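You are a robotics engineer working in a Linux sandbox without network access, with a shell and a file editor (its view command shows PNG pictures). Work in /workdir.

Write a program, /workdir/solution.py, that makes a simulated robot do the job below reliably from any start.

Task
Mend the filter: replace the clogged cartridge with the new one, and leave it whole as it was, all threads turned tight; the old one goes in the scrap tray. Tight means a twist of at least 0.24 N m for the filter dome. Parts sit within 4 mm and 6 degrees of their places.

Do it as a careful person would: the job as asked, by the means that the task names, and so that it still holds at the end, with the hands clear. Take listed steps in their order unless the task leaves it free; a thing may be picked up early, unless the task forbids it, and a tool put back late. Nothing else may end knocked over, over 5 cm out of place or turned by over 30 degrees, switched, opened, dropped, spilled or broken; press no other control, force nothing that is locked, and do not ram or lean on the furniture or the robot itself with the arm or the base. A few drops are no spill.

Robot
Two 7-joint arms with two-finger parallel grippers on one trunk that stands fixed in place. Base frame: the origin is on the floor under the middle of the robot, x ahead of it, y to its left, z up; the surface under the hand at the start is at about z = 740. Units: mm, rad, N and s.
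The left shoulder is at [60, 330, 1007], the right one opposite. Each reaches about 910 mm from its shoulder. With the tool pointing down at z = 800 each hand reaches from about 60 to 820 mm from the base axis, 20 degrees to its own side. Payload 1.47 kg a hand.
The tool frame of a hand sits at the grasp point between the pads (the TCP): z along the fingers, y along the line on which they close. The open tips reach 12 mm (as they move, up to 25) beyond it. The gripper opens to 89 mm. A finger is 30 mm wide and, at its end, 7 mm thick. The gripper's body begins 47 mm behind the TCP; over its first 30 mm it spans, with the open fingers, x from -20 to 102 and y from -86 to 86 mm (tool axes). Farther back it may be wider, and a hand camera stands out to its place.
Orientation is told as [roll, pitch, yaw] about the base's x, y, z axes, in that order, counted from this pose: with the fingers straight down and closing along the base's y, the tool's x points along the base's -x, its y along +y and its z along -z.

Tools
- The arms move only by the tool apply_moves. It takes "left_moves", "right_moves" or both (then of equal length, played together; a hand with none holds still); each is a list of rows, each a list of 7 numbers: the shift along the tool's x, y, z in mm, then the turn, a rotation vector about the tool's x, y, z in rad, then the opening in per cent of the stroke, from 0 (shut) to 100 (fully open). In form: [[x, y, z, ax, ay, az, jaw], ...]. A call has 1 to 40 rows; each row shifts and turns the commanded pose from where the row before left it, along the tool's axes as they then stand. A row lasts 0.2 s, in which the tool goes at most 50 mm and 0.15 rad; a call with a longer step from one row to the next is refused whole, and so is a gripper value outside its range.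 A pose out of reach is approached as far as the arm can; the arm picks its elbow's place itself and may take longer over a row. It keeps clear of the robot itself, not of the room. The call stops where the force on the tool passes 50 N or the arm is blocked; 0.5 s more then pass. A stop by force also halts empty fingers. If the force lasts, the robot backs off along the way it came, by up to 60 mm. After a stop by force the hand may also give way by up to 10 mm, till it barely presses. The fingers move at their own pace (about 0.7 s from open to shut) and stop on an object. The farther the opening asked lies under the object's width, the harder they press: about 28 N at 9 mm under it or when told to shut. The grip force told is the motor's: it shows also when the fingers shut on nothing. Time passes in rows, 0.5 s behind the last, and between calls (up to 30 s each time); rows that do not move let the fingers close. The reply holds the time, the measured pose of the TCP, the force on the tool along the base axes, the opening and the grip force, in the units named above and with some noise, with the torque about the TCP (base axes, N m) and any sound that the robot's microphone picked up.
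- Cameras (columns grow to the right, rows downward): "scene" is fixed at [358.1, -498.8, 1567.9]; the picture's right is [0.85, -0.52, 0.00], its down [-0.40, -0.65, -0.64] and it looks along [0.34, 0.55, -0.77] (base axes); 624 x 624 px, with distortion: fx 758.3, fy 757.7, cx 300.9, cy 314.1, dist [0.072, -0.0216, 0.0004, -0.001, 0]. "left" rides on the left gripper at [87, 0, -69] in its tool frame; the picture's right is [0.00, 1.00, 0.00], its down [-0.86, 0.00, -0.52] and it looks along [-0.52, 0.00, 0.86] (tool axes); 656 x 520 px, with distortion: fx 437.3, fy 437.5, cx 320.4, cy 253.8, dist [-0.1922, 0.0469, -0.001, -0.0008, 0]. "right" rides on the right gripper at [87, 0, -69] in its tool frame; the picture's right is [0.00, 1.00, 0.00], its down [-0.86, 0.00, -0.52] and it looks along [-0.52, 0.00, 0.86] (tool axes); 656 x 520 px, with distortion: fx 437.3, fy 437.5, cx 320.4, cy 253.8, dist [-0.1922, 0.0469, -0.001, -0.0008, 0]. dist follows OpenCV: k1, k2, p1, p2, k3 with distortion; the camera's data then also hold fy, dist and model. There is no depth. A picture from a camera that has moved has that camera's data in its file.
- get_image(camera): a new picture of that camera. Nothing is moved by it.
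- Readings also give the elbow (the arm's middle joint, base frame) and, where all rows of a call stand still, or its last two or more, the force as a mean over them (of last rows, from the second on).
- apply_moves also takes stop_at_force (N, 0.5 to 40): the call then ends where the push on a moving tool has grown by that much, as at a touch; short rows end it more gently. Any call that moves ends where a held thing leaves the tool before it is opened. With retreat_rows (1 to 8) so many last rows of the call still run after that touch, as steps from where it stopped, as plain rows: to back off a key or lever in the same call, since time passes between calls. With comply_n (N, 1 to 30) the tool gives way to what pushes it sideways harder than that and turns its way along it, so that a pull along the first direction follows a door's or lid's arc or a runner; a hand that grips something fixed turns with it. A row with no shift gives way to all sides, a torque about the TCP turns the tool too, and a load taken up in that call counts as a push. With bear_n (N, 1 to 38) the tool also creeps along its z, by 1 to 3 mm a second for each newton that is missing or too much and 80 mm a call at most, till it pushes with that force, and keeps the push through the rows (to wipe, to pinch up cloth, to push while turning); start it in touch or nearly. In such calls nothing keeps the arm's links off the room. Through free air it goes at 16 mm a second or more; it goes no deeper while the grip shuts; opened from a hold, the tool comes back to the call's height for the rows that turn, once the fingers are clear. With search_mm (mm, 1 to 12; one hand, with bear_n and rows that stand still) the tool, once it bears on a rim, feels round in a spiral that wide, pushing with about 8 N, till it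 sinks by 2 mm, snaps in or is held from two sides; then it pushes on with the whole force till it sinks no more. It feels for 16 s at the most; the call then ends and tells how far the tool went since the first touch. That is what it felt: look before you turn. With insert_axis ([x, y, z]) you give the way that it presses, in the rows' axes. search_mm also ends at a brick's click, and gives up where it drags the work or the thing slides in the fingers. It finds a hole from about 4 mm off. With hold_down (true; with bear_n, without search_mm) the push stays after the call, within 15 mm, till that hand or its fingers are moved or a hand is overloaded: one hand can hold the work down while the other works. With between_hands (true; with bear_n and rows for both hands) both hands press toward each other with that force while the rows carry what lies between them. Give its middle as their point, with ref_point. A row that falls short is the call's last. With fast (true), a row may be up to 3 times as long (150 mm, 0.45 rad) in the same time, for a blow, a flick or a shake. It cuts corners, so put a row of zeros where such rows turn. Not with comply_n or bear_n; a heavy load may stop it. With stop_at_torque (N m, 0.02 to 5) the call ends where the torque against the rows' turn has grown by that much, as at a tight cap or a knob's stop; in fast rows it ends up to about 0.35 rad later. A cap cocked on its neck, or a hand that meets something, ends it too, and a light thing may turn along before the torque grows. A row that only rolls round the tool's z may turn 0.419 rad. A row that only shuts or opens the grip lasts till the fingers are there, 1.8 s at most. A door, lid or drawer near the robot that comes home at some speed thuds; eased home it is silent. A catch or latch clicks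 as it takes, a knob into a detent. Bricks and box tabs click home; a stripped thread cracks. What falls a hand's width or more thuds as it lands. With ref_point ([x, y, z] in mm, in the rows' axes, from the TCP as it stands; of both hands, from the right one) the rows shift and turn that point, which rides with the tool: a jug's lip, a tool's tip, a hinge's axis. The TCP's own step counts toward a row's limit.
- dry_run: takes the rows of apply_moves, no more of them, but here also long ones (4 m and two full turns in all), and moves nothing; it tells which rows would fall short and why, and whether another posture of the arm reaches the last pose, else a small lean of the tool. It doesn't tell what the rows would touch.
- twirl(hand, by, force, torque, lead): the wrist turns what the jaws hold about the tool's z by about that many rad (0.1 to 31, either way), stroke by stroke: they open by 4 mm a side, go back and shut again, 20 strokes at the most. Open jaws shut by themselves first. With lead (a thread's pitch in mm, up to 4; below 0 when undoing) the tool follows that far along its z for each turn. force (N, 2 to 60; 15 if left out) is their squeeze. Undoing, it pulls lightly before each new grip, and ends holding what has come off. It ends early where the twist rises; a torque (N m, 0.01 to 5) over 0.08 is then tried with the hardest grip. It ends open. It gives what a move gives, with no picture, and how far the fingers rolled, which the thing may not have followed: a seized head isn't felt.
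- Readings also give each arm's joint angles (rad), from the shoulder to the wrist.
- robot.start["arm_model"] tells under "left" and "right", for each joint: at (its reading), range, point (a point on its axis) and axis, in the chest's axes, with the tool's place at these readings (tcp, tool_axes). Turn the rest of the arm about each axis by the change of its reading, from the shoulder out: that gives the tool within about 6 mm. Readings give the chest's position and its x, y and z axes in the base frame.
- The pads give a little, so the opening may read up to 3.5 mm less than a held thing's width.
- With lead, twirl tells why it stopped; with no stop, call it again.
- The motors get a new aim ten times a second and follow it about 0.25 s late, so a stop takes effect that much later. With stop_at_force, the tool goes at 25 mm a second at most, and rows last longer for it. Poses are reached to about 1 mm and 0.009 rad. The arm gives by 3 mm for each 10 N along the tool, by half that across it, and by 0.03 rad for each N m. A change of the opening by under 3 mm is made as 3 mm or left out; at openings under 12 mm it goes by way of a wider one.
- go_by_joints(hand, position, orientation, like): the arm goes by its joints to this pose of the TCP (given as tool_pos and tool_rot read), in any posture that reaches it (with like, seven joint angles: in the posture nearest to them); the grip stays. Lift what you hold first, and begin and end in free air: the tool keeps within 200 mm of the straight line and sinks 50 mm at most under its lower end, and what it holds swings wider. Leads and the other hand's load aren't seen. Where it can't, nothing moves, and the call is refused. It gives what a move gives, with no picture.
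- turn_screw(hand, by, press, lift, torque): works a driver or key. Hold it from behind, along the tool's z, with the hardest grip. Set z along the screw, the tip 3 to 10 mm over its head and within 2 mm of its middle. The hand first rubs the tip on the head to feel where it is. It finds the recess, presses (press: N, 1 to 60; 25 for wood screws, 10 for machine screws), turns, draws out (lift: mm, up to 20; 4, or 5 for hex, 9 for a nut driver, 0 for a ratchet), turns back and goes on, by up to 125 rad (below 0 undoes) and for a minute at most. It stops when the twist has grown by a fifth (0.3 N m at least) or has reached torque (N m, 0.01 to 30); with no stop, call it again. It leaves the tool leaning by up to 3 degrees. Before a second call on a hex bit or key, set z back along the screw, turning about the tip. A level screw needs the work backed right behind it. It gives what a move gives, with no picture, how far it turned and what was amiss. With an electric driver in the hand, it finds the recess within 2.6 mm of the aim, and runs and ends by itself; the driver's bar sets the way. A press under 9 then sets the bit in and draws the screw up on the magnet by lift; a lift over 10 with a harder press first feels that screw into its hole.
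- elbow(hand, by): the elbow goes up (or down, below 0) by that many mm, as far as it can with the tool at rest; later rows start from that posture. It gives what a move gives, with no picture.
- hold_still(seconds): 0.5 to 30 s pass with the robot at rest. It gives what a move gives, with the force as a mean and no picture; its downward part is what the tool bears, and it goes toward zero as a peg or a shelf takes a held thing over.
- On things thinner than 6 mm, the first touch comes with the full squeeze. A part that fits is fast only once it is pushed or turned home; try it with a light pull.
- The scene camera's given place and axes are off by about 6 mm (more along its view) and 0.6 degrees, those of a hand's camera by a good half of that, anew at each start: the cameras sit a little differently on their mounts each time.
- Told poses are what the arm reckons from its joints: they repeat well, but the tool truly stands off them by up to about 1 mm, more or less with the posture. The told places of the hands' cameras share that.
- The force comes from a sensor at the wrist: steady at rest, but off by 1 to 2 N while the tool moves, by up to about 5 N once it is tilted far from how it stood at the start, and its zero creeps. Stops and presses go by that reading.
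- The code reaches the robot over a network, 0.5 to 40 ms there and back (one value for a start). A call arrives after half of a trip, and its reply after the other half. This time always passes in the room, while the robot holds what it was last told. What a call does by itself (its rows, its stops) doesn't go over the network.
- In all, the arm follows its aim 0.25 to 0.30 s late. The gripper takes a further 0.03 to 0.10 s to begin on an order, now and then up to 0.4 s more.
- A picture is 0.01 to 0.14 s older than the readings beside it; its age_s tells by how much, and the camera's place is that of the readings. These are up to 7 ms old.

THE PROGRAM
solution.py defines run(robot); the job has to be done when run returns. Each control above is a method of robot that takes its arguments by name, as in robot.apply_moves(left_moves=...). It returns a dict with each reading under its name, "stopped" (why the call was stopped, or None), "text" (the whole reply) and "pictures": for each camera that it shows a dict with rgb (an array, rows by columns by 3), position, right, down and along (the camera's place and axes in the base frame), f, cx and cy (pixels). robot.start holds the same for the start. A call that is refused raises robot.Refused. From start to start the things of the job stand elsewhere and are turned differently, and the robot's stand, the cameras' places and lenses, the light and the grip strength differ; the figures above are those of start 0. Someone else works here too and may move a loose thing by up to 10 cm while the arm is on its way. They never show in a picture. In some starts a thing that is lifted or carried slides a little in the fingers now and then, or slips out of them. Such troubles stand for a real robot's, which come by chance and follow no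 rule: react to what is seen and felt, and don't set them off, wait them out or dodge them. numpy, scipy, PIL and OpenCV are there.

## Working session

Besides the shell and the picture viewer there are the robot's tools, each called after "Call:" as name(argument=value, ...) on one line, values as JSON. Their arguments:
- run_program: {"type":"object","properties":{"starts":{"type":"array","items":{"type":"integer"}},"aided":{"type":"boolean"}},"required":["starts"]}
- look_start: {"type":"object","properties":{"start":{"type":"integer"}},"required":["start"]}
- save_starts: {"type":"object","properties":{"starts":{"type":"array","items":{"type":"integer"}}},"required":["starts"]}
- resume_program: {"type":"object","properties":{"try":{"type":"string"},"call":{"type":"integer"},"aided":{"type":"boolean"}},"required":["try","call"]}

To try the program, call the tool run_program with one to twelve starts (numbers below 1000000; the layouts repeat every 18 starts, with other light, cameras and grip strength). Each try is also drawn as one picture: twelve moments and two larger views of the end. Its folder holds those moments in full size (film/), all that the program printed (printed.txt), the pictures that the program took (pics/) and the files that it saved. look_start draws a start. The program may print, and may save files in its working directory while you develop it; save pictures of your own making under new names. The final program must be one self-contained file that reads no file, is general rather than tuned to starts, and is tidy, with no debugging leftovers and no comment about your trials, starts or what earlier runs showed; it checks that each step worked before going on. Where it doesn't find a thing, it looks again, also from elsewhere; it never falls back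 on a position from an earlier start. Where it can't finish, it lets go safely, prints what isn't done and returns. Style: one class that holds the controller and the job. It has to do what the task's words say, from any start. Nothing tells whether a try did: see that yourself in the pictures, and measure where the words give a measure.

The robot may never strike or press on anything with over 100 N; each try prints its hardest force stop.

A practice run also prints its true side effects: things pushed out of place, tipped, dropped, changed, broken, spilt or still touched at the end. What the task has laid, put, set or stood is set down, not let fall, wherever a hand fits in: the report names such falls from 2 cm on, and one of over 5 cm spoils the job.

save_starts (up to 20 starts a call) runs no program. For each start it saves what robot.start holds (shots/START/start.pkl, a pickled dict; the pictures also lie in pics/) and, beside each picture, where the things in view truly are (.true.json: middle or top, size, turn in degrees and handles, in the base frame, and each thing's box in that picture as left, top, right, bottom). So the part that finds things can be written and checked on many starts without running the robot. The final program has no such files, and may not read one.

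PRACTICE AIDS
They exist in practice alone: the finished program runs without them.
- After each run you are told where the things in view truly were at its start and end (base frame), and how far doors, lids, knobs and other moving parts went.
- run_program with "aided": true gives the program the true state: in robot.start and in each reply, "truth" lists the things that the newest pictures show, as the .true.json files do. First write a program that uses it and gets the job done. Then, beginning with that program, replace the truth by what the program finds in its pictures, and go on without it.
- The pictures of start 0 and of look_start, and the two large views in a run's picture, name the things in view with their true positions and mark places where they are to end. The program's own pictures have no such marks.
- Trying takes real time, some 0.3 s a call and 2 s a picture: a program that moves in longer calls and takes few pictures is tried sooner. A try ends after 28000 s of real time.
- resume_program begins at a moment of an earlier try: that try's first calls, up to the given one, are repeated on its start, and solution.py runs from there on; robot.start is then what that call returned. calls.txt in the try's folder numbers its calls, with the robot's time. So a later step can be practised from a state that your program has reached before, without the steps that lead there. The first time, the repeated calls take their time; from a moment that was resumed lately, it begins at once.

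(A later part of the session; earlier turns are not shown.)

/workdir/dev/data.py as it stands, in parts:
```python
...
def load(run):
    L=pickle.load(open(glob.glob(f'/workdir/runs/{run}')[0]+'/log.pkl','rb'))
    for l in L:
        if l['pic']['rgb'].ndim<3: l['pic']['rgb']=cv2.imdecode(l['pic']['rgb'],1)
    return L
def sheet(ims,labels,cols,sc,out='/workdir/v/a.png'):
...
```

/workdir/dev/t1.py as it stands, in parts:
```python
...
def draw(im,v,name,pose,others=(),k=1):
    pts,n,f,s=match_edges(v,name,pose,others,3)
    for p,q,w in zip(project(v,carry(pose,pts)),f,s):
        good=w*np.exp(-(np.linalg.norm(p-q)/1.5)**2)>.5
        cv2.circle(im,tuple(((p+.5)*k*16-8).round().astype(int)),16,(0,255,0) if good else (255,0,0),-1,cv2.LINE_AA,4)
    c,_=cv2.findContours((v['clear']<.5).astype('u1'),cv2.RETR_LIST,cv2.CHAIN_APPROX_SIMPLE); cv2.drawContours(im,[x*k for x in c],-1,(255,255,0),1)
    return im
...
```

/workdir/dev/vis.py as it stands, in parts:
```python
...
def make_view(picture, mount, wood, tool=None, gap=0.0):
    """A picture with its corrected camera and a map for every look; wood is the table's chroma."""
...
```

```bash
cd /workdir && sed -n 431,840p dev/job.py
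```

```text
            yield self.look("scene" if point is None else None)

    def locate(self, name, rests=None, hand=None):
        """Search for a thing and measure it from close by; gives the close views, or None if it isn't found."""
        rests = rests or self.rests(name)
        known, low = dict(self.where), self.low.copy()
        allowed = np.ones(GRID.shape[:2], bool)
        for view in self.lookouts(name):
            for _ in range(2):
                rough, score = best_fit([view], name, self.candidates([view], name, rests, allowed), self.others(name))
                if score < 0.13:
                    break
                point = middle_of(name, rough)
                self.update(name, rough)
                self.use(hand or self.hand_for(point), point)
                views = self.inspect(name)
                poses = self.candidates(views, name, rests, span(GRID, point) < 120)
                if self.hand not in self.mounts:
                    poses = self.calibrate(views, name, poses)
                pose, score = best_fit(views, name, poses, self.others(name))
                if score > 0.27:
                    pose = self.settled(name, pose)
                    refined = track(views, name, pose, self.others(name))
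                    self.update(name, pose if refined is None else self.settled(name, refined))
                    return views
                self.where, self.low = dict(known), low.copy()
                allowed &= span(GRID, carry(rough, MARKS[name][0] * UP)) > 45
        return None

    def check(self, name):
        """Make sure of a thing's place with a close look, and search for it if it isn't there."""
        if name == "stopper" and name not in self.where and "cage" in self.where:
            self.where[name] = self.where["cage"] @ frame(85 * UP)
        if self.covered(name):
            return
        if name in self.where:
            point = middle_of(name, self.where[name])
            self.use(self.hand_for(point), point)
            self.travel(np.r_[point[:2], point[2] + (150 if name in FLAT else 100), 0, 0, self.yaw_at(point)])
            self.look()
            if self.sees(name):
                return
            self.last_seen[name] = point
            if name not in FLAT:
                self.forget(name)
        self.locate(name)

    # ---- The state of the filter

    def on_axis(self, name):
        return ({name, "base"} <= set(self.where) and tilt_of(self.where[name]) < 0.35
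                and span(self.where[name][:3, 3], self.where["base"][:3, 3]) < 12)

    def covered(self, name):
        return self.on_axis(name) and any(self.on_axis(cover) for cover in COVERS.get(name, ()))

    def done(self, name):
        """Whether the part is where it belongs; the dome once it has entered its thread."""
        if name not in self.where:
            return False
        pose = self.where[name]
        if name == "old cartridge":
            inside = carry(np.linalg.inv(self.where["tray"]), middle_of(name, pose))
            return bool((np.abs(inside[:2]) < [60, 50]).all() and lowest(name, pose) < TABLE + 10)
        top = THREAD_START + 1.9 if name == "dome" else SEATS[name] + 2.5
        return self.on_axis(name) and tilt_of(pose) < 0.12 and pose[2, 3] < top

    def in_the_way(self, name):
        if name not in self.where or name in self.riders("cage"):
            return False
        return span(middle_of(name, self.where[name]), self.where["base"][:3, 3]) < 70

    # ---- Handling

    def grasps(self, name):
        """Ways to take the part: aim, width, and a cost for the regrips that it leads to and for a shallow hold."""
        ends = [np.eye(4)] + [frame(height_of(name) * UP, turn([np.pi, 0, 0]))] * (name in TWINS)
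        for pose in (self.where[name] @ end for end in ends):
            tilt, heading = tilt_of(pose), np.arctan2(pose[1, 2], pose[0, 2])
            if np.sin(tilt) < 0.08:
                sides = [(yaw, np.pi * (tilt > 1)) for yaw in self.yaws(pose[:3, 3])]
            else:
                sides = [(heading + k * np.pi, tilt if k % 2 else -tilt) for k in range(-3, 4)]
            for yaw, slant in sides:
                for pitch in (-slant, *np.linspace(PITCHES[0], 0.3, 7)):
                    angle = slant + pitch
                    way = 0 if angle == 0 else 1 if 0.85 < abs(angle) < 1.9 else 2 if 2.3 < angle < 2.9 else None
                    if way is None or not PITCHES[0] <= pitch < 0.8 or way == 2 and name in TWINS:
                        continue
                    height, width = GRIPS[name][way]
                    aim = aim_of(frame(carry(pose, height * UP), turn(yaw * UP) @ turn([0, pitch, 0]) @ DOWN), yaw)
                    tips = carry(pose_of(aim), hand_outline(width))[:, 2].min()
                    back = max(0, lowest(name, pose) + 2 - tips) / np.cos(pitch)
                    regrips = (way > 0) + (not PITCHES[0] < angle < PITCHES[1])
                    yield backed(aim, back), width, 60 * regrips + back + 20 * max(0, min(angle, 1.4) - 1.15)

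    def reach_for(self, name, aim, width):
        """Bring the open fingers round the part, checking on the way that it is still there."""
        local = carry(np.linalg.inv(self.where[name]), aim[:3])
        for stage in (backed(aim, 45), aim):
            if stage is aim:
                self.gaps[self.hand] = min(OPEN, width + 20)
                if self.feel_to(self.leaned(np.r_[carry(self.where[name], local), aim[3:]]), force=6, step=8) > 6:
                    raise RuntimeError(f"the fingers met something on the way to the {name}")
            else:
                self.travel(stage)
            self.look()
            if self.on_axis(name):
                self.sees("base")
            if not self.sees(name) and stage is not aim:
                raise RuntimeError(f"the {name} is not where it was")
        self.trim(np.zeros(3), carry(self.where[name], local))

    def grasp(self, name):
        """Take hold of the part; gives its pose in the tool's frame and its width."""
        aims, widths, costs = zip(*self.grasps(name))
        terrain = self.terrain(without=name)
        clashes = [max(0, -self.headroom([aim], hand_outline(width + 20), terrain)[0])
                   for aim, width in zip(aims, widths)]
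        best = self.choose(aims, np.add(costs, 4 * np.array(clashes)))
        self.reach_for(name, aims[best], widths[best])
        self.set_gap(0)
        if abs(self.reading("finger_gap") - widths[best]) > 5:
            raise RuntimeError(f"the fingers missed the {name}")
        if name in TWINS and pitch_in(np.linalg.inv(self.tool()) @ self.where[name]) < -0.8:
            self.where[name] = self.where[name] @ frame(height_of(name) * UP, turn([np.pi, 0, 0]))
        grip = np.linalg.inv(self.tool()) @ self.where[name]
        axis = unit(grip[:3, 2] * [1, 0, 1])
        return frame(grip[:3, 3] * [1, 0, 1], np.transpose([np.cross([0, 1, 0], axis), [0, 1, 0], axis])), widths[best]

    def unscrew(self):
        for _ in range(4):
            stop = self.command("twirl", hand=self.hand, by=-25.0, force=20, torque=0.8, lead=-THREAD_PITCH)
            if "come off" in stop:
                return
        raise RuntimeError("the dome does not come off its thread")

    def check_grip(self):
        """Measure the held part's pose in the hand, in case it has slid or turned."""
        self.look()
        for angle in (0, 0.15, -0.15, 0.3, -0.3, 0.5, -0.5):
            self.update(self.held, self.tool() @ frame([0, 0, 0], turn([0, angle, 0])) @ self.grip)
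            if self.sees(self.held):
                self.grip = np.linalg.inv(self.tool()) @ self.where[self.held]
                return
        self.update(self.held, self.tool() @ self.grip)

    def note_drop(self):
        """Forget the part that fell. If it was the cage, the fingers may have caught the stopper in it."""
        caught = "stopper" in self.riders(self.held) and abs(self.reading("finger_gap") - 27) < 4
        self.update(self.held, self.tool() @ self.grip)
        self.forget(self.held)
        self.held = None
        self.robot.hold_still(seconds=4)
        if caught:
            self.look()
            poses = [self.tool() @ frame(depth * UP, DOWN) for depth in (18, 27, 36, 45)]
            pose, score = best_fit([self.view], "stopper", poses, [])
            self.held, self.width = "stopper", 27
            self.grip = np.linalg.inv(self.tool()) @ (pose if score > 0.3 else poses[2])
            self.update("stopper", self.tool() @ self.grip)

    def fetch(self, name, hand="left"):
        """Pick the part up; gives True if this hand now holds it fit for use. If not, it is parked for a new grip."""
        point = middle_of(name, self.where[name])
        self.use(self.hand_for(point, hand), point)
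        threaded = name == "dome" and self.done(name)
        self.tight = False
        grip, width = self.grasp(name)
        if threaded:
            self.unscrew()
        self.held, self.grip, self.width = name, grip, width
        if self.feel_to(shifted(self.aim, 12 * UP), force=7, step=4) > 4:
            self.held = None
            raise RuntimeError(f"the {name} is stuck")
        self.travel(shifted(self.aim, 10 * UP), step=14)
        self.check_grip()
        usable = can_stand(self.grip) if name == "stopper" else abs(pitch_in(self.grip)) < 0.25
        if self.hand != hand or not usable:
            self.park(hand)
        return self.held is not None

    def placing(self, point, yaw):
        """The aim that stands the held part on the point, or lays it there if it is held the wrong way up."""
        swing = swing_to(DOWN @ self.grip[:3, 2])
        if not can_stand(self.grip):
            swing -= unit(swing) * np.pi / 2
        rotation = turn(yaw * UP) @ turn(-swing) @ DOWN
        part = frame([0, 0, 0], rotation) @ self.grip
        return aim_of(frame(point - np.r_[middle_of(self.held, part)[:2], lowest(self.held, part)], rotation), yaw)

    def bring(self, points, costs):
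        """Carry the held part to just over the best of the points, and give that point."""
        options = [(point, yaw, cost) for point, cost in zip(points, costs) for yaw in self.yaws(point)]
        aims = [self.placing(point, yaw) for point, yaw, _ in options]
        clashes = -np.minimum(self.headroom(aims, hand_outline(self.width + 20), self.terrain()), 0)
        best = self.choose(aims, [cost + 4 * clash for (_, _, cost), clash in zip(options, clashes)])
        self.travel(aims[best])
        self.check_grip()
        return options[best][0]

    def set_down(self, point):
        goal = self.leaned(self.placing(point, self.aim[5]))
        self.move(np.r_[goal[:2], self.aim[2], goal[3:]])
        for force in (3, 4):
            self.feel_to(shifted(goal, -8 * UP), force)
            if carry(self.tool(), self.outline())[:, 2].min() < point[2] + 6:
                return self.release()
        self.votes[0, span(GRID, point) < 30] += 100
        raise RuntimeError(f"something is in the way under the {self.held}")

    def release(self):
        """Let go, back off and see that the part stays."""
        name = self.held
        self.update(name, self.settled(name, self.tool() @ self.grip))
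        self.held = None
        self.set_gap(self.width + 20)
        self.move(self.leaned(backed(self.aim, 45)), step=15)
        self.set_gap(OPEN)
        self.look()
        self.doubted += [one for one in (name, *self.riders(name)) if not self.sees(one)]

    def park(self, next_hand="left"):
        """Set the held part on a free spot of the table that the next hand to take it can reach."""
        room = depth_of(self.terrain() <= TABLE)
        here = carry(self.tool(), self.grip[:3, 3])
        cost = 0.1 * span(GRID, here) + 1.5 * np.maximum(0, 100 - room) + 0.5 * np.maximum(0, 380 - GRID[..., 0])
        for hand in (self.hand, next_hand):
            cost += 500 * ~self.reaches(hand, GRID, 610)
        points, costs = [], []
        for _ in range(4):
            cell = np.unravel_index(np.argmin(cost), cost.shape)
            points.append(np.r_[GRID[cell], TABLE])
            costs.append(cost[cell])
            cost[span(GRID, points[-1]) < 80] = np.inf
        self.set_down(self.bring(points, costs))

    # ---- The steps of the job

    def survey(self):
        """Find the tray, the filter and the new cartridge; the first two also serve to calibrate the hands' cameras."""
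        if not self.votes.any():
            self.chart([self.view_of(camera, picture) for camera, picture in self.robot.start["pictures"].items()])
        for name, hand, support in (("tray", "right", TABLE), ("dome", "left", SEATS["dome"]), ("base", "left", TABLE),
                                    ("new cartridge", "left", TABLE + 4)):
            if name in self.where:
                continue
            views = self.locate(name, [(0, support)], hand)
            if views is None:
                raise RuntimeError(f"the {name} is not to be seen")
            self.chart(views)
            if name == "dome":
                axis = self.where[name][:3, 3]
                self.last_seen["base"] = axis
                poses = self.candidates(views, "base", [(0, TABLE)], span(GRID, axis) < 6)
                pose, score = best_fit(views, "base", poses, self.others("base"))
                if score > 0.27:
                    self.update("base", pose)
        self.low |= span(GRID, self.where["new cartridge"][:3, 3]) < 75
        for name in ("old cartridge", "cage", "stopper"):
            self.where[name] = frame(np.r_[self.where["dome"][:2, 3], SEATS[name]])
        self.surveyed = True

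    def clear_away(self, name):
        if self.fetch(name):
            self.park()

    def scrap(self, name):
        if self.fetch(name, "right"):
            self.bring([carry(self.where["tray"], 4 * UP)], [0])
            self.confirm("tray")
            self.set_down(carry(self.where["tray"], 4 * UP))

    def mount(self, name):
        """Fetch the part and lower it over each of its rims, trying a little aside where it catches."""
        if not self.fetch(name):
            return
        rims = RIMS[name]
        self.bring([carry(self.where[rims[0][0]], rims[0][1] * UP)], [0])
        self.confirm("base")
        if rims[0][0] != "base":
            self.sees(rims[0][0])
        points = [carry(self.where[owner], height * UP) for owner, height in rims]
        for rim, bottom in zip(points, [point[2] + 5 for point in points[1:]] + [SEATS[name] - 4]):
            for nudge in NUDGES:
                above = rim + np.r_[nudge, 6]
                if self.feel_to(self.leaned(self.placing(above, self.aim[5])), force=5, step=6) > 4:
                    raise RuntimeError(f"the {name} met something on its way in")
                self.trim(self.grip[:3, 3], above)
                self.feel_to(shifted(self.aim, (bottom - above[2]) * UP))
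                if carry(self.tool(), self.grip[:3, 3])[2] < rim[2] - 1.8:
                    break
            else:
                raise RuntimeError(f"the {name} does not go in")
        self.release()

    def twist(self):
        return self.reading("ft_torque")[2]

    def tighten(self):
        """Screw the dome down in long strokes, then tighten it in small steps till the twist is enough."""
        knob = carry(self.where["dome"], GRIPS["dome"][0][0] * UP)
        self.use("left", knob)
        start = np.r_[knob, 0, 0, self.yaw_at(knob, 4.6)]
        self.reach_for("dome", start, GRIPS["dome"][0][1])
        start[:3], idle = self.aim[:3], (self.reading("wrist_force")[2], self.twist())
        for _ in range(6):
            self.set_gap(0)
            stroke = np.array([0, 0, -4 * THREAD_PITCH / (2 * np.pi), 0, 0, -4])
            seated = self.move(start + stroke, angle=0.1, stop_at_torque=0.12)
            blocked = self.reading("wrist_force")[2] - idle[0] > 5
            start[2] += stroke[2] * (start[5] - self.aim[5]) / 4
            self.set_gap(GRIPS["dome"][0][1] + 16)
            self.move(start)
            if seated or blocked:
                break
        twists = [0, 0, 0]
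        if seated:
            self.set_gap(0)
            while twists[-1] < TWIST and len(twists) < 20 and (twists[-1] < 0.1 or twists[-1] > twists[-3] + 0.01):
                self.move(start - [0, 0, 0, 0, 0, 0.04 * (len(twists) - 2)])
                twists.append(self.twist() - idle[1])
        self.set_gap(OPEN)
        self.move(self.leaned(np.r_[start[:2], start[2] + 40, 0, 0, self.yaw_at(knob)]))
        self.update("dome", frame(start[:3] - GRIPS["dome"][0][0] * UP))
        self.look()
        self.sees("base")
        self.confirm("dome")
        self.tight = max(twists) > 0.28 and self.where["dome"][2, 3] < SEATS["dome"] + 2
        if not self.tight:
            raise RuntimeError("the dome is not screwed tight")

    def next_step(self):
        """The step that the state of things calls for, with its arguments; None when the job is done."""
        if not self.surveyed:
            return self.survey,
        if self.doubted:
            return self.check, self.doubted.pop(0)
        order = list(SEATS)
        due = next((name for name in order if not self.done(name)), None)
        if due is None:
            return None if self.tight else (self.tighten,)
        for name in reversed(order[order.index(due) + 1:]):
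            if self.in_the_way(name):
                return self.clear_away, name
        if due not in self.where:
            self.failures += 2
            return self.check, due
        return self.scrap if due == "old cartridge" else self.mount, due

    def recover(self):
        """Empty the hand, take it up, and have all things that may have moved looked at again."""
        for _ in range(3):
            try:
                if self.held:
                    self.move(self.leaned(shifted(self.aim, 10 * UP)))
                    self.park()
            except (RuntimeError, self.robot.Refused) as problem:
                print("Could not set the part aside:", problem)
        if self.held:
            self.feel_to(np.r_[self.aim[:2], TABLE, self.aim[3:]])
            self.release()
        if self.gaps[self.hand] < OPEN:
            self.set_gap(max(self.gaps[self.hand], self.reading("finger_gap") + 20))
            self.move(self.leaned(backed(self.aim, 45)), step=15)
            self.set_gap(OPEN)
        if self.surveyed:
            scrapping = ["old cartridge", "tray"] * (not self.done("old cartridge"))
            self.doubted = ["base", "dome", "cage", "stopper", "new cartridge", *scrapping]

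    def withdraw(self):
        for self.hand in SIDES:
            if self.aim[2] < 1000 or self.hand == "left":
                rest = np.array([430, self.aim[1] + 60 * SIDES[self.hand], 1050])
                self.travel(np.r_[rest, 0, 0, self.yaw_at(rest, 0.8)])

    def work(self):
        troubled = False
        for _ in range(150):
            try:
                if troubled:
                    self.recover()
                    troubled = False
                step = self.next_step() if self.failures < 14 else None
                if step is None:
                    break
                step[0](*step[1:])
            except (RuntimeError, self.robot.Refused) as problem:
                print("Trouble:", problem)
                self.failures += 1
                troubled = self.failures < 17
        try:
            self.withdraw()
        except (RuntimeError, self.robot.Refused) as problem:
            print("Could not withdraw:", problem)
        undone = [f"the {name} is not in its place" for name in SEATS if not self.done(name)]
        undone += ["the dome is not tight"] * (not self.tight)
        print("Not done: " + "; ".join(undone) if undone else "The filter is mended.")


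def run(robot):
    FilterMender(robot).work()
```

```bash
cd /workdir && cat dev/devtail.py dev/build.py dev/data.py dev/t1.py; ls dev runs
```

```text
# ======== dev only ========
import pickle, time, traceback, os
DEV = __DEV__
NM = {'dome': 'filter dome', 'cage': 'cartridge cage', 'stopper': 'sealing stopper', 'old cartridge': 'clogged cartridge', 'new cartridge': 'new cartridge', 'tray': 'scrap tray', 'base': 'water filter'}
class Spy:
    def __init__(s, robot):
        s.r = robot; s.start = robot.start; s.Refused = robot.Refused; s.n = 0; s.truth = {}; s.seen = set(); s.t = 0
    def __getattr__(s, k):
        def f(**kw):
            rep = getattr(s.r, k)(**kw); s.n += 1; s.t = rep.get('t', s.t)
            if k == 'get_image':
                s.seen = set()
                for t in rep.get('truth') or []: s.truth[t['name']] = t; s.seen.add(t['name'])
            x = [l for l in rep['text'].split('\n') if not l.startswith(('left_', 'right_', 'chest', 't:', 'left joints', 'right joints', 'every row', 'stops so', 'hardest press')) and 'changed by as much' not in l and k != 'get_image']
            if x: print('      [%d %s]' % (s.n, k), ' | '.join(x)[:260])
            return rep
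        return f
_track, _best_fit = track, best_fit
LAST = {}
def track(views, name, pose, others):
    global fit
    f0 = fit; shares = []
    def f(*a, **k):
        r = f0(*a, **k); shares.append(r[1]); return r
    fit = f
    try: r = _track(views, name, pose, others)
    finally: fit = f0
    LAST['share'] = 'sh %.2f/%.2f ag %.2f' % (max(shares[:4]), max(shares), agreement(views, name, pose if r is None else r))
    return r
def best_fit(views, name, poses, others):
    t = time.time(); p, q = _best_fit(views, name, poses, others)
    print('    best_fit', name, len(views), 'views', len(poses), 'poses', 'q %.2f' % q, None if p is None else (middle_of(name, p).round().tolist(), round(np.degrees(tilt_of(p)))), '%.1fs' % (time.time() - t))
    return p, q
def r1(x): return np.round(x, 1).tolist()
class Dev(FilterMender):
    def __init__(s, robot):
        super().__init__(robot); s.log = []; s.step = ''; s.drops = list(DEV.get('drops', {}).get(DEV.get('key', lambda st: 0)(robot.start), [])); s.states = {}
    def say(s, *a): print('%4d %5.0f' % (s.robot.n, s.robot.t), *a)
    def err(s, name):
        t = s.robot.truth.get(NM[name])
        if NM[name] not in s.robot.seen or name not in s.where: return ''
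        p = s.where[name]
        m = carry(p, np.array([46.2, 8.5, 70])) if name == 'base' else middle_of(name, p)
        return 'ERR %s tilt %d/%d' % (r1(m - t['centre']), round(np.degrees(tilt_of(p))), t['tilt'])
    def look(s, camera=None):
        v = super().look(camera); c = camera or s.hand; p = dict(s.readings['pictures'][c]); p['rgb'] = cv2.imencode('.png', p['rgb'])[1]
        s.log.append(dict(tag=s.step, n=s.robot.n, cam=c, pic=p, tool=None if c == 'scene' else s.tool(), gap=float(s.reading('finger_gap')), mount=s.mounts.get(c), wood=s.woods[c], where=dict(s.where), held=s.held, truth={k: s.robot.truth[k] for k in s.robot.seen}))
        return v
    def sees(s, name):
        b = s.where[name]; ok = super().sees(name); s.log[-1].setdefault('sees', []).append((name, b, ok, s.where[name]))
        s.say('  pic%d sees' % (len(s.log) - 1), name, ok, LAST['share'], 'at', r1(s.where[name][:3, 3]), 'tilt %.1f' % np.degrees(tilt_of(s.where[name])), 'moved', r1((s.where[name] - b)[:3, 3]), s.err(name)); return ok
    def locate(s, name, *a):
        s.say(' locate', name); r = super().locate(name, *a)
        s.say(' located', name, r is not None, 'pic%d' % (len(s.log) - 1), r1(s.where[name][:3, 3]) if name in s.where else None, s.err(name)); return r
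    def calibrate(s, *a):
        r = super().calibrate(*a); m = s.mounts.get(s.hand); s.say(' calibrate', s.hand, None if m is None else (r1(m[:3, 3]), Rotation.from_matrix(m[:3, :3]).as_rotvec().round(4).tolist())); return r
    def feel_to(s, goal, *a, **k):
        r = super().feel_to(goal, *a, **k)
        s.say('  feel', r1(s.aim[:3]), 'short %.1f' % r, 'F', s.reading('wrist_force').tolist(), 'foot %s' % r1(carry(s.tool(), s.grip[:3, 3])) if s.held else ''); return r
    def travel(s, goal, **k):
        if s.held and s.drops and s.drops[0][0] == s.step and span(s.aim, goal) > 60:
            _, frac, dz, kick = s.drops.pop(0); s.say('DEV DROP', s.held)
            mid = s.aim + (goal - s.aim) * frac; mid[2] = max(s.aim[2], goal[2]) * 0 + TABLE + dz - carry(pose_of(np.r_[0, 0, 0, mid[3:]]), s.grip[:3, 3])[2]; mid[3:5] += kick
            super().travel(mid); s.gaps[s.hand] = OPEN; s.command('apply_moves', **{s.hand + '_moves': [[0, 0, 0, 0, 0, 0, 100]] * 3}); s.gaps[s.hand] = 0; s.move(s.aim)
        try: super().travel(goal, **k)
        finally:
            if DEV.get('verbose'): s.say('  travel', s.hand, np.round(s.aim, 2).tolist(), 'goal z %.0f' % goal[2], 'elbow', s.reading('elbow').round().tolist(), 'q7 %.1f' % s.reading('joint angles')[6])
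    def set_gap(s, gap):
        super().set_gap(gap)
        if gap == 0: s.say('  shut', s.reading('finger_gap'), np.round(s.aim, 2).tolist(), 'F', s.reading('wrist_force').tolist())
    def twist(s):
        t = super().twist(); s.say('  twist', t, np.round(s.aim, 2).tolist(), 'F', s.reading('wrist_force').tolist()); return t
    def snapshot(s):
        s.states[s.robot.n] = pickle.dumps({k: v for k, v in s.__dict__.items() if k not in ('robot', 'log', 'view', 'readings', 'states', 'drops')})
    def next_step(s):
        s.snapshot(); st = super().next_step()
        s.step = 'end' if st is None else ' '.join([st[0].__name__, *st[1:]]); s.say('STEP', s.step)
        if s.step == DEV.get('until'): return None
        return st
    def recover(s):
        s.step = 'recover'; s.say('RECOVER'); super().recover()
def run(robot):
    j = Dev(Spy(robot)); t = time.time()
    if DEV.get('resume'):
        name, n = DEV['resume']; j.__dict__.update(pickle.loads(pickle.load(open('/workdir/runs/%s/states.pkl' % name, 'rb'))[n])); j.robot.n = n
    try: j.work()
    except Exception: print('CRASH', traceback.format_exc())
    finally:
        pickle.dump(j.log, open('log.pkl', 'wb')); pickle.dump(j.states, open('states.pkl', 'wb'))
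        print('real %.0f s cpu %.0f' % (time.time() - t, time.process_time())); print(' ' * 3000)
import sys
d='/workdir/dev/'
s=open(d+'vis.py').read()+'\n\n'+open(d+'job.py').read()
if len(sys.argv)>1: s+=open(d+'devtail.py').read().replace('__DEV__',sys.argv[1])
compile(s,'solution.py','exec'); open('/workdir/solution.py','w').write(s)
import pickle,cv2,numpy as np,glob
def load(run):
    L=pickle.load(open(glob.glob(f'/workdir/runs/{run}')[0]+'/log.pkl','rb'))
    for l in L:
        if l['pic']['rgb'].ndim<3: l['pic']['rgb']=cv2.imdecode(l['pic']['rgb'],1)
    return L
def sheet(ims,labels,cols,sc,out='/workdir/v/a.png'):
    ims=[cv2.resize(np.ascontiguousarray(i[:,:,::-1]),None,fx=sc,fy=sc,interpolation=cv2.INTER_AREA if sc<1 else cv2.INTER_CUBIC) for i in ims]
    H=max(i.shape[0] for i in ims);W=max(i.shape[1] for i in ims);rows=(len(ims)+cols-1)//cols
    M=np.zeros((rows*H,cols*W,3),np.uint8)
    for k,i in enumerate(ims):
        cv2.putText(i,str(labels[k]),(4,14),0,.45,(0,255,255),1)
        M[k//cols*H:k//cols*H+i.shape[0],k%cols*W:k%cols*W+i.shape[1]]=i
    cv2.imwrite(out,M)
from data import *
from vis import *
import time
R0=np.diag([-1.,1,-1])
NM={'dome':'filter dome','cage':'cartridge cage','stopper':'sealing stopper','old cartridge':'clogged cartridge','new cartridge':'new cartridge'}
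def tool(l,h=None):
    p=l['pose'][h or l['cam']]; return frame(p[:3],Rotation.from_euler('xyz',p[3:]).as_matrix()@R0)
def wood_of(L,cam):
    v=[]
    for l in [l for l in L if l['cam']==cam][:5]:
        rgb=l['pic']['rgb']; v.append(np.median(chroma(rgb)[rgb.mean(2)>60],0))
    return np.median(v,0)
def view(l,mount,wood):
    c=l['cam']
    return make_view(l['pic'],mount,wood,*(() if c=='scene' else (tool(l),l['gap'][c])))
def true_pose(l,name):
    t=l['truth'][NM[name]]; return frame(np.array(t['centre'])-UP*height_of(name)/2)
def draw(im,v,name,pose,others=(),k=1):
    pts,n,f,s=match_edges(v,name,pose,others,3)
    for p,q,w in zip(project(v,carry(pose,pts)),f,s):
        good=w*np.exp(-(np.linalg.norm(p-q)/1.5)**2)>.5
        cv2.circle(im,tuple(((p+.5)*k*16-8).round().astype(int)),16,(0,255,0) if good else (255,0,0),-1,cv2.LINE_AA,4)
    c,_=cv2.findContours((v['clear']<.5).astype('u1'),cv2.RETR_LIST,cv2.CHAIN_APPROX_SIMPLE); cv2.drawContours(im,[x*k for x in c],-1,(255,255,0),1)
    return im
def calib(L,idx=range(5),verbose=True):
    wood=wood_of(L,'left'); mount=np.eye(4)
    V=[view(L[i],mount,wood) for i in idx]; p=true_pose(L[0],'dome'); p[2,3]=764
    p2,q=fit(V,'dome',p,(20,.3,.002,1e-4),mount=mount,reaches=(25,20,16,12,9,6,4,3,3))
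    if verbose: print(mount[:3,3].round(2),Rotation.from_matrix(mount[:3,:3]).as_rotvec().round(4),(p2-p)[:3,3].round(2),round(q,2))
    return mount,wood,V,p2
RUNS=['010_start%d'%i for i in(2,4,5,7,11,13,15,17)]+['008_start9','008_start1']
if __name__=='__main__':
    for r in RUNS[::-1]:
        L=load(r); t=time.time(); mount,wood,V,p=calib(L)
    print(time.time()-t)
    ims=[draw(cv2.resize(L[i]['pic']['rgb'],None,fx=2,fy=2,interpolation=cv2.INTER_CUBIC),V[i],'dome',p,k=2)[150:900,250:950] for i in (0,1,4)]
    sheet(ims,range(3),3,.9)
dev:
base.py
build.py
col.py
data.py
devtail.py
e1.py
e2.py
e3.py
e4.py
e5.py
e6.py
job.py
kin.py
mont.py
rect.py
samples.py
shape.py
t1.py
t10.py
t2.py
t3.py
t4.py
t5.py
t6.py
t7.py
t8.py
t9.py
top.py
v0.py
v0drop.py
vis.py

runs:
002_start0
003_start0
004_start0
005_start0
006_start0
007_start0
008_start1
008_start9
009_start9
010_start11
010_start13
010_start15
010_start17
010_start2
010_start4
010_start5
010_start7
011_start11
012_start21
012_start24
012_start26
012_start28
012_start30
012_start32
012_start34
012_start37
013_start2
014_start0
014_start9
015_start0
```

```bash
cd /workdir && grep -v "  travel" runs/015_start0/printed.txt | cut -c1-200 | head -120; ls runs/015_start0 shots/0
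```

```text
   0     0 STEP survey
   0     0  locate tray
    best_fit tray 1 views 6 poses q 0.46 ([617.0, -230.0, 760.0], 0) 0.1s
   9    17  calibrate right ([1.5, -1.1, -2.7], [-0.0032, 0.0014, 0.0006])
    best_fit tray 4 views 1 poses q 0.75 ([623.0, -224.0, 760.0], 0) 0.0s
   9    17  located tray True pic4 [622.9, -223.8, 740.0] ERR [1.9, 0.3, 0.0] tilt 0/0
   9    17  locate dome
    best_fit dome 1 views 6 poses q 0.29 ([618.0, 84.0, 836.0], 4) 0.1s
  19    38  calibrate left ([1.8, 0.6, 1.8], [-0.0004, 0.0018, 0.0021])
    best_fit dome 4 views 1 poses q 0.66 ([616.0, 82.0, 840.0], 0) 0.0s
  19    38  located dome True pic9 [616.2, 82.2, 764.0] ERR [1.2, 0.2, -0.7] tilt 0/0
    best_fit base 4 views 6 poses q 0.47 ([616.0, 82.0, 763.0], 0) 0.3s
  19    38  locate new cartridge
    best_fit new cartridge 1 views 6 poses q 0.23 ([789.0, -117.0, 797.0], 18) 0.1s
      [24 apply_moves] left hand out of reach, approached as far as the arm can: row 7 (row 7: the arm is stretched; short by 5.0 mm and 0.122 rad)
Trouble: the left arm did not get there (out of reach)
  24    48 RECOVER
  24    48 STEP survey
  24    48 STEP clear_away dome
  27    52   pic12 sees base True sh 0.81/0.81 ag 0.75 at [616.6, 82.6, 739.7] tilt 0.0 moved [0.2, 0.3, -0.0] ERR [1.3, 0.6, -0.3] tilt 0/0
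  27    52   pic12 sees dome True sh 0.80/0.81 ag 0.86 at [616.3, 82.3, 764.0] tilt 0.0 moved [-0.1, -0.1, -0.0] ERR [1.3, 0.3, -0.7] tilt 0/0
  28    55   feel [616.6, 82.5, 921.1] short 0.6 F [-0.3, -0.1, -0.5] 
  29    55   pic13 sees base True sh 0.82/0.82 ag 0.70 at [616.8, 82.4, 739.7] tilt 0.0 moved [0.2, -0.1, -0.0] ERR [1.6, 0.5, -0.3] tilt 0/0
  29    55   pic13 sees dome True sh 0.69/0.73 ag 0.77 at [616.5, 82.3, 764.0] tilt 0.0 moved [-0.1, 0.1, 0.0] ERR [1.5, 0.3, -0.7] tilt 0/0
  30    57   shut 37.6 [616.7, 82.6, 921.2, 0.0, 0.0, 0.08] F [0.0, -0.2, -0.4]
      [31 twirl] fingers rolled: -17.977 | strokes: 6 | stopped: it has come off its thread and is still held
  32   124   feel [615.2, 82.6, 949.3] short 1.1 F [0.2, 0.2, -1.9] foot [613.7, 83.0, 792.1]
  34   128   pic14 sees dome True sh 0.57/0.78 ag 0.69 at [616.8, 82.7, 894.5] tilt 0.4 moved [2.5, 0.2, 0.1] ERR [0.5, 0.2, -0.2] tilt 0/0
  38   139   pic15 sees dome True sh 0.67/0.69 ag 0.67 at [454.1, 35.1, 757.2] tilt 0.2 moved [0.0, -0.0, -0.0] ERR [0.4, -0.1, -0.5] tilt 0/0
  40   143   feel [455.1, 35.5, 896.7] short 7.6 F [-0.6, 0.4, 0.0] foot [455.4, 35.6, 739.6]
  44   147   pic16 sees dome True sh 0.61/0.64 ag 0.79 at [454.6, 35.7, 739.9] tilt 0.0 moved [-0.9, 0.2, -0.1] ERR [0.6, -0.3, 0.2] tilt 0/0
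  44   147 STEP clear_away cage
  47   151   pic17 sees base True sh 0.68/0.68 ag 0.85 at [616.5, 82.7, 739.7] tilt 0.0 moved [-0.2, 0.3, -0.1] ERR [0.6, -0.1, -0.4] tilt 0/0
  47   151   pic17 sees cage True sh 0.73/0.75 ag 0.31 at [616.4, 82.6, 765.8] tilt 0.0 moved [-0.0, 0.0, -0.1] ERR [1.4, -0.4, 0.5] tilt 0/0
  48   154   feel [616.6, 82.6, 861.5] short 0.4 F [-0.3, 0.2, -0.4] 
  49   154   pic18 sees base True sh 0.63/0.63 ag 0.68 at [616.3, 82.9, 739.7] tilt 0.0 moved [-0.2, 0.2, 0.0] ERR [0.4, 0.1, -0.4] tilt 0/0
  49   154   pic18 sees cage True sh 0.74/0.74 ag 0.41 at [616.3, 82.8, 765.8] tilt 0.0 moved [0.1, 0.0, -0.0] ERR [1.3, -0.2, 0.5] tilt 0/0
  50   155   shut 49.5 [616.8, 82.4, 861.9, 0.0, 0.0, 0.08] F [-0.2, -0.1, -0.4]
  51   157   feel [616.4, 82.5, 874.2] short 0.5 F [0.1, -0.1, -1.2] foot [615.9, 82.7, 778.1]
  53   160   pic19 sees cage True sh 0.70/0.70 ag 0.55 at [616.0, 82.3, 879.2] tilt 0.2 moved [0.2, -0.3, -0.0] ERR [1.0, 0.2, -0.1] tilt 0/0
  56   164   pic20 sees cage True sh 0.71/0.73 ag 0.57 at [499.5, 209.4, 756.2] tilt 0.2 moved [0.2, 0.1, -0.0] ERR [0.6, 0.3, -0.2] tilt 0/0
  58   168   feel [501.0, 210.3, 835.5] short 7.4 F [0.0, 0.1, -0.1] foot [500.9, 210.3, 739.4]
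  62   172   pic21 sees cage True sh 0.66/0.69 ag 0.56 at [500.5, 210.1, 739.9] tilt 0.0 moved [-0.5, -0.0, -0.1] ERR [0.4, 0.1, 0.6] tilt 0/0
  62   172   pic21 sees stopper True sh 0.89/0.92 ag 1.00 at [500.1, 210.5, 824.9] tilt 0.0 moved [-0.4, 0.3, -0.0] ERR [0.1, -0.5, -0.3] tilt 0/0
  62   172 STEP scrap old cartridge
  65   175   pic22 sees base True sh 0.79/0.79 ag 0.83 at [616.5, 83.0, 739.7] tilt 0.0 moved [0.2, 0.1, -0.0] ERR [0.5, 0.2, -0.4] tilt 0/0
  65   175   pic22 sees old cartridge True sh 0.83/0.86 ag 0.92 at [616.3, 82.9, 764.0] tilt 0.0 moved [-0.1, 0.0, 0.1] ERR [1.3, -0.1, 0.1] tilt 0/0
  66   178   feel [615.7, 82.6, 861.8] short 0.7 F [0.1, 0.2, -0.2] 
  67   178   pic23 sees base True sh 0.71/0.71 ag 0.76 at [616.4, 82.8, 739.7] tilt 0.0 moved [-0.0, -0.1, 0.0] ERR [0.5, 0.1, -0.3] tilt 0/0
  67   178   pic23 sees old cartridge True sh 0.86/0.88 ag 0.86 at [616.0, 82.8, 764.0] tilt 0.0 moved [-0.2, -0.0, 0.0] ERR [1.0, -0.2, 0.1] tilt 0/0
  68   180   shut 39.9 [615.9, 82.5, 862.2, 0.0, 0.0, 0.08] F [0.1, 0.1, -0.2]
  69   181   feel [616.1, 82.4, 874.0] short 0.3 F [0.1, 0.0, -1.4] foot [616.3, 82.2, 775.8]
  71   183   pic24 sees old cartridge True sh 0.84/0.90 ag 0.79 at [616.1, 81.9, 802.1] tilt 0.1 moved [0.1, -0.2, 0.1] ERR [0.1, -0.0, 0.2] tilt 0/0
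  74   187   pic25 sees old cartridge True sh 0.81/0.87 ag 0.75 at [374.6, 159.8, 756.4] tilt 0.3 moved [-0.0, 0.5, 0.0] ERR [0.8, -0.1, -0.5] tilt 0/0
  76   191   feel [374.9, 160.1, 838.0] short 8.0 F [0.2, 0.5, -0.3] foot [374.8, 160.0, 740.0]
  80   196   pic26 sees old cartridge True sh 0.86/0.86 ag 0.86 at [374.7, 160.0, 740.0] tilt 0.0 moved [-0.3, -0.1, -0.0] ERR [0.7, 0.0, 0.1] tilt 0/0
  80   196 STEP scrap old cartridge
  84   209   pic27 sees old cartridge True sh 0.29/0.81 ag 0.88 at [371.3, 160.7, 744.9] tilt 0.0 moved [-3.3, 0.7, 4.9] ERR [-2.7, 0.7, 5.0] tilt 0/0
  85   211   feel [371.6, 160.5, 842.8] short 0.4 F [-0.2, -0.6, -0.4] 
  86   211   pic28 sees old cartridge True sh 0.74/0.84 ag 0.82 at [371.4, 160.9, 744.6] tilt 0.3 moved [0.0, 0.2, -0.3] ERR [-2.9, 0.8, 4.7] tilt 0/0
  89   215   shut 41.2 [371.0, 160.9, 842.3, 0.0, 0.0, 0.5] F [-0.4, -0.8, -0.2]
  90   216   feel [370.5, 161.2, 854.4] short 0.6 F [-0.4, -0.3, -1.3] foot [370.8, 161.4, 756.7]
  92   218   pic29 sees old cartridge True sh 0.44/0.90 ag 0.78 at [371.1, 160.6, 767.0] tilt 1.1 moved [0.3, -0.4, 0.6] ERR [-2.7, 0.2, 5.1] tilt 1/1
  95   225   pic30 sees old cartridge True sh 0.83/0.86 ag 0.76 at [625.1, -221.6, 795.5] tilt 0.3 moved [-0.5, 0.4, -0.1] ERR [-1.6, 2.4, 4.6] tilt 0/0
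  95   225   pic30 sees tray True sh 0.80/0.80 ag 0.72 at [622.8, -223.6, 740.1] tilt 0.1 moved [-0.1, 0.1, 0.1] ERR [1.8, 0.4, 0.1] tilt 0/0
  97   230   feel [622.7, -225.9, 846.1] short 12.8 F [0.0, -0.4, -0.2] foot [622.1, -224.3, 748.9]
 101   235   pic31 sees old cartridge True sh 0.74/0.75 ag 0.88 at [622.1, -223.9, 748.9] tilt 0.0 moved [-0.2, 0.3, 0.0] ERR [-1.9, 3.1, 5.0] tilt 0/0
 101   235 STEP mount new cartridge
 104   240   pic32 sees new cartridge False sh 0.11/0.11 ag 0.17 at [797.7, -104.5, 748.8] tilt 17.6 moved [0.0, 0.0, 0.0] ERR [129.3, -369.2, 2.5] tilt 18/0
Trouble: the new cartridge is not where it was
 104   240 RECOVER
 104   240 STEP check base
 107   252   pic33 sees base True sh 0.85/0.85 ag 0.95 at [616.4, 82.7, 739.6] tilt 0.0 moved [-0.0, -0.1, -0.0] ERR [0.4, -0.1, -0.4] tilt 0/0
 107   252 STEP check dome
 110   256   pic34 sees dome True sh 0.63/0.66 ag 0.78 at [455.0, 35.8, 739.8] tilt 0.0 moved [0.3, 0.1, -0.1] ERR [1.0, -0.2, 0.1] tilt 0/0
 110   256 STEP check cage
 112   260   pic35 sees cage True sh 0.70/0.70 ag 0.56 at [500.5, 210.4, 739.9] tilt 0.0 moved [0.0, 0.2, -0.0] ERR [0.5, 0.4, 0.5] tilt 0/0
 112   260 STEP check stopper
 114   262   pic36 sees stopper True sh 0.94/0.94 ag 0.94 at [500.3, 210.8, 824.8] tilt 0.0 moved [0.2, 0.1, -0.0] ERR [0.3, -0.2, -0.3] tilt 0/0
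 114   262 STEP check new cartridge
 117   271   pic37 sees new cartridge False sh 0.11/0.11 ag 0.34 at [797.7, -104.5, 748.8] tilt 17.6 moved [0.0, 0.0, 0.0] ERR [129.3, -369.2, 2.5] tilt 18/0
 117   271  locate new cartridge
    best_fit new cartridge 1 views 36 poses q 0.53 ([809.0, -110.0, 791.0], 31) 0.9s
    best_fit new cartridge 4 views 36 poses q 0.12 ([846.0, -101.0, 774.0], 67) 3.0s
    best_fit new cartridge 1 views 36 poses q 0.18 ([911.0, -166.0, 864.0], 8) 0.7s
      [128 apply_moves] right hand out of reach, approached as far as the arm can: row 9 (row 9: the arm is stretched; short by 8.0 mm and 0.0 rad)
      [130 apply_moves] right hand out of reach, approached as far as the arm can: row 4 (row 4: the arm is stretched; short by 4.0 mm and 0.07 rad)
Trouble: the right arm did not get there (out of reach)
 130   299 RECOVER
 130   299 STEP check base
 133   308   pic44 sees base True sh 0.86/0.86 ag 0.95 at [616.6, 83.0, 739.6] tilt 0.0 moved [0.1, 0.3, -0.0] ERR [0.6, 0.2, -0.4] tilt 0/0
 133   308 STEP check dome
 136   313   pic45 sees dome True sh 0.64/0.66 ag 0.78 at [454.9, 35.7, 739.8] tilt 0.0 moved [-0.0, -0.1, -0.0] ERR [0.9, -0.3, 0.1] tilt 0/0
 136   313 STEP check cage
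 138   317   pic46 sees cage True sh 0.71/0.71 ag 0.56 at [500.5, 210.4, 739.8] tilt 0.0 moved [0.0, -0.0, -0.0] ERR [0.5, 0.3, 0.5] tilt 0/0
 138   317 STEP check stopper
 140   319   pic47 sees stopper True sh 0.94/0.94 ag 0.94 at [500.4, 210.9, 824.8] tilt 0.0 moved [0.0, 0.1, -0.0] ERR [0.4, -0.1, -0.3] tilt 0/0
 140   319 STEP check new cartridge
      [142 apply_moves] right hand out of reach, approached as far as the arm can: row 21 (row 21: the arm is stretched; short by 13.0 mm and 0.035 rad)
Trouble: the right arm did not get there (out of reach)
 142   327 RECOVER
 142   327 STEP check base
 145   336   pic48 sees base True sh 0.87/0.87 ag 0.96 at [616.4, 82.7, 739.6] tilt 0.0 moved [-0.2, -0.3, -0.0] ERR [0.4, -0.1, -0.5] tilt 0/0
 145   336 STEP check dome
 148   340   pic49 sees dome True sh 0.61/0.65 ag 0.78 at [455.0, 35.9, 739.7] tilt 0.0 moved [0.0, 0.2, -0.1] ERR [1.0, -0.1, -0.0] tilt 0/0
 148   340 STEP check cage
 150   344   pic50 sees cage True sh 0.70/0.71 ag 0.56 at [500.7, 210.5, 739.8] tilt 0.0 moved [0.1, 0.1, -0.0] ERR [0.6, 0.4, 0.4] tilt 0/0
 150   344 STEP check stopper
 152   346   pic51 sees stopper True sh 0.95/0.95 ag 0.94 at [500.3, 210.8, 824.8] tilt 0.0 moved [-0.2, -0.2, -0.0] ERR [0.3, -0.2, -0.4] tilt 0/0
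 152   346 STEP check new cartridge
      [154 apply_moves] right hand out of reach, approached as far as the arm can: row 21 (row 21: the arm is stretched; short by 12.0 mm and 0.035 rad)
Trouble: the right arm did not get there (out of reach)
 154   354 RECOVER
 154   354 STEP check base
 157   363   pic52 sees base True sh 0.85/0.85 ag 0.95 at [616.4, 82.7, 739.5] tilt 0.1 moved [0.1, 0.0, -0.1] ERR [0.4, -0.1, -0.6] tilt 0/0
 157   363 STEP check dome
 160   368   pic53 sees dome True sh 0.64/0.66 ag 0.78 at [455.0, 35.7, 739.6] tilt 0.0 moved [0.0, -0.2, -0.1] ERR [1.0, -0.3, -0.1] tilt 0/0
 160   368 STEP check cage
 162   371   pic54 sees cage True sh 0.71/0.71 ag 0.56 at [500.6, 210.3, 739.7] tilt 0.0 moved [-0.1, -0.1, -0.1] ERR [0.6, 0.3, 0.4] tilt 0/0
 162   371 STEP check stopper
runs/015_start0:
calls.txt
film
film.png
log.pkl
pics
printed.txt
solution.py
states.pkl

shots/0:
pics
start.pkl
```

View /workdir/start0/pics/000_scene.png

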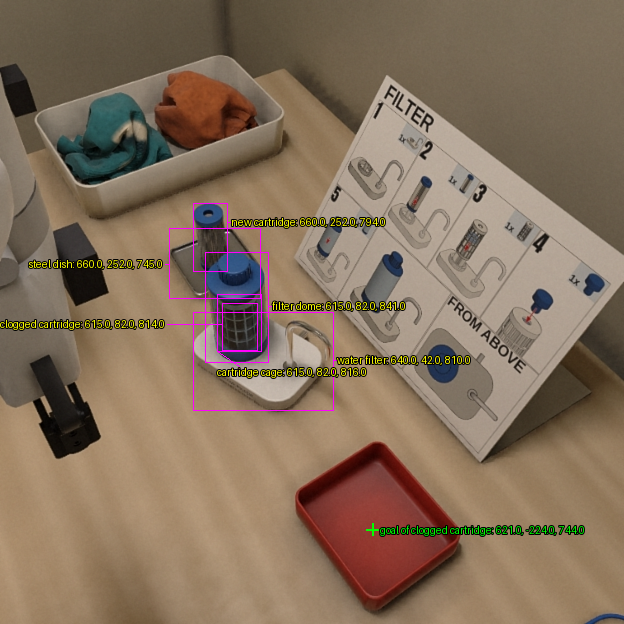

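```bash
cd /workdir && python3 - <<'E'
import json,glob
for s in range(18):
    f=glob.glob(f'shots/{s}/pics/*scene*.true.json')[0]
    j=json.load(open(f))
    T=j if isinstance(j,list) else j.get('things',j)
    if s==0: print(json.dumps(T)[:1500])
    d={t['name']:t for t in T}
    t=d.get('scrap tray'); 
    print(s, t and (t.get('centre'),t.get('size'),t.get('turn')), [ (k,d[k].get('centre')) for k in ('new cartridge','filter dome') if k in d])
E
cat > dev/u1.py <<'E'
from data import *
from vis import *
L=load('015_start0')
ims=[]
import t1
for i in (1,2,3,4):
    l=L[i]; mount=L[27]['mount']
    v=make_view(l['pic'],mount,l['wood'],l['tool'],l['gap'])
    ims.append(t1.draw(l['pic']['rgb'].copy(),v,'tray',L[27]['where']['tray']))
sheet(ims,range(4),2,1)
E
cd dev && python3 u1.py
```

```text
[{"name": "water filter", "centre": [640.0, 42.0, 810.0], "size": [202.0, 127.0, 141.0], "yaw": -69.0, "tilt": 0, "foot_top_z": [740.0, 881.0], "box": [193, 312, 333, 410]}, {"name": "new cartridge", "centre": [660.0, 252.0, 794.0], "size": [42.0, 40.0, 100.0], "yaw": 88.0, "tilt": 0, "foot_top_z": [744.0, 844.0], "box": [193, 203, 227, 271]}, {"name": "cartridge cage", "centre": [615.0, 82.0, 816.0], "size": [51.0, 51.0, 101.0], "yaw": -69.0, "tilt": 0, "foot_top_z": [766.0, 867.0], "box": [217, 294, 261, 351]}, {"name": "sealing stopper", "centre": [615.0, 82.0, 865.0], "size": [28.0, 28.0, 28.0], "yaw": -69.0, "tilt": 0, "foot_top_z": [851.0, 879.0]}, {"name": "filter dome", "centre": [615.0, 82.0, 841.0], "size": [72.0, 72.0, 153.0], "yaw": -69.0, "tilt": 0, "foot_top_z": [764.0, 917.0], "box": [205, 252, 268, 362]}, {"name": "clogged cartridge", "centre": [615.0, 82.0, 814.0], "size": [42.0, 40.0, 100.0], "yaw": -69.0, "tilt": 0, "foot_top_z": [764.0, 864.0], "box": [222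, 303, 257, 350]}, {"name": "scrap", "top": [621.0, -224.0, 744.0], "size": [144.0, 124.0], "yaw": -87.0}, {"name": "steel dish", "centre": [660.0, 252.0, 745.0], "size": [110.0, 110.0, 10.0], "yaw": -92.0, "tilt": 0, "foot_top_z": [740.0, 750.0], "box": [169, 228, 260, 298]}]
0 None [('new cartridge', [660.0, 252.0, 794.0]), ('filter dome', [615.0, 82.0, 841.0])]
1 ([644.0, -402.0, 760.0], [150.0, 130.0, 40.0], None) [('new cartridge', [569.0, 188.0, 794.0]), ('filter dome', [493.0, -61.0, 841.0])]
2 None [('new cartridge', [672.0, 311.0, 794.0]), ('filter dome', [597.0, 128.0, 841.0])]
3 ([577.0, -300.0, 760.0], [150.0, 130.0, 40.0], None) [('new cartridge', [571.0, 286.0, 794.0]), ('filter dome', [545.0, 83.0, 841.0])]
4 None [('new cartridge', [718.0, 298.0, 794.0]), ('filter dome', [687.0, 61.0, 841.0])]
5 None [('new cartridge', [647.0, 359.0, 794.0]), ('filter dome', [682.0, 113.0, 841.0])]
6 ([600.0, -272.0, 760.0], [150.0, 130.0, 40.0], None) [('new cartridge', [612.0, 245.0, 794.0]), ('filter dome', [575.0, 73.0, 841.0])]
7 ([573.0, -300.0, 760.0], [150.0, 130.0, 40.0], None) [('new cartridge', [630.0, 330.0, 794.0]), ('filter dome', [578.0, -19.0, 841.0])]
8 None [('new cartridge', [673.0, 279.0, 794.0]), ('filter dome', [589.0, -3.0, 841.0])]
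9 None [('new cartridge', [662.0, 399.0, 794.0]), ('filter dome', [735.0, 220.0, 841.0])]
10 None [('new cartridge', [608.0, 265.0, 794.0]), ('filter dome', [568.0, 70.0, 841.0])]
11 ([564.0, -277.0, 760.0], [150.0, 130.0, 40.0], None) [('new cartridge', [600.0, 260.0, 794.0]), ('filter dome', [564.0, 1.0, 841.0])]
12 None [('new cartridge', [617.0, 331.0, 794.0]), ('filter dome', [512.0, 73.0, 841.0])]
13 ([627.0, -145.0, 760.0], [150.0, 130.0, 40.0], None) [('new cartridge', [579.0, 395.0, 794.0]), ('filter dome', [692.0, 162.0, 841.0])]
14 ([722.0, -229.0, 760.0], [150.0, 130.0, 40.0], None) [('new cartridge', [697.0, 292.0, 794.0]), ('filter dome', [686.0, 114.0, 841.0])]
15 None [('new cartridge', [683.0, 214.0, 794.0]), ('filter dome', [666.0, 32.0, 841.0])]
16 ([565.0, -295.0, 760.0], [150.0, 130.0, 40.0], None) [('new cartridge', [619.0, 299.0, 794.0]), ('filter dome', [566.0, -18.0, 841.0])]
17 ([601.0, -227.0, 760.0], [150.0, 130.0, 40.0], None) [('new cartridge', [582.0, 233.0, 794.0]), ('filter dome', [549.0, -22.0, 841.0])]
```

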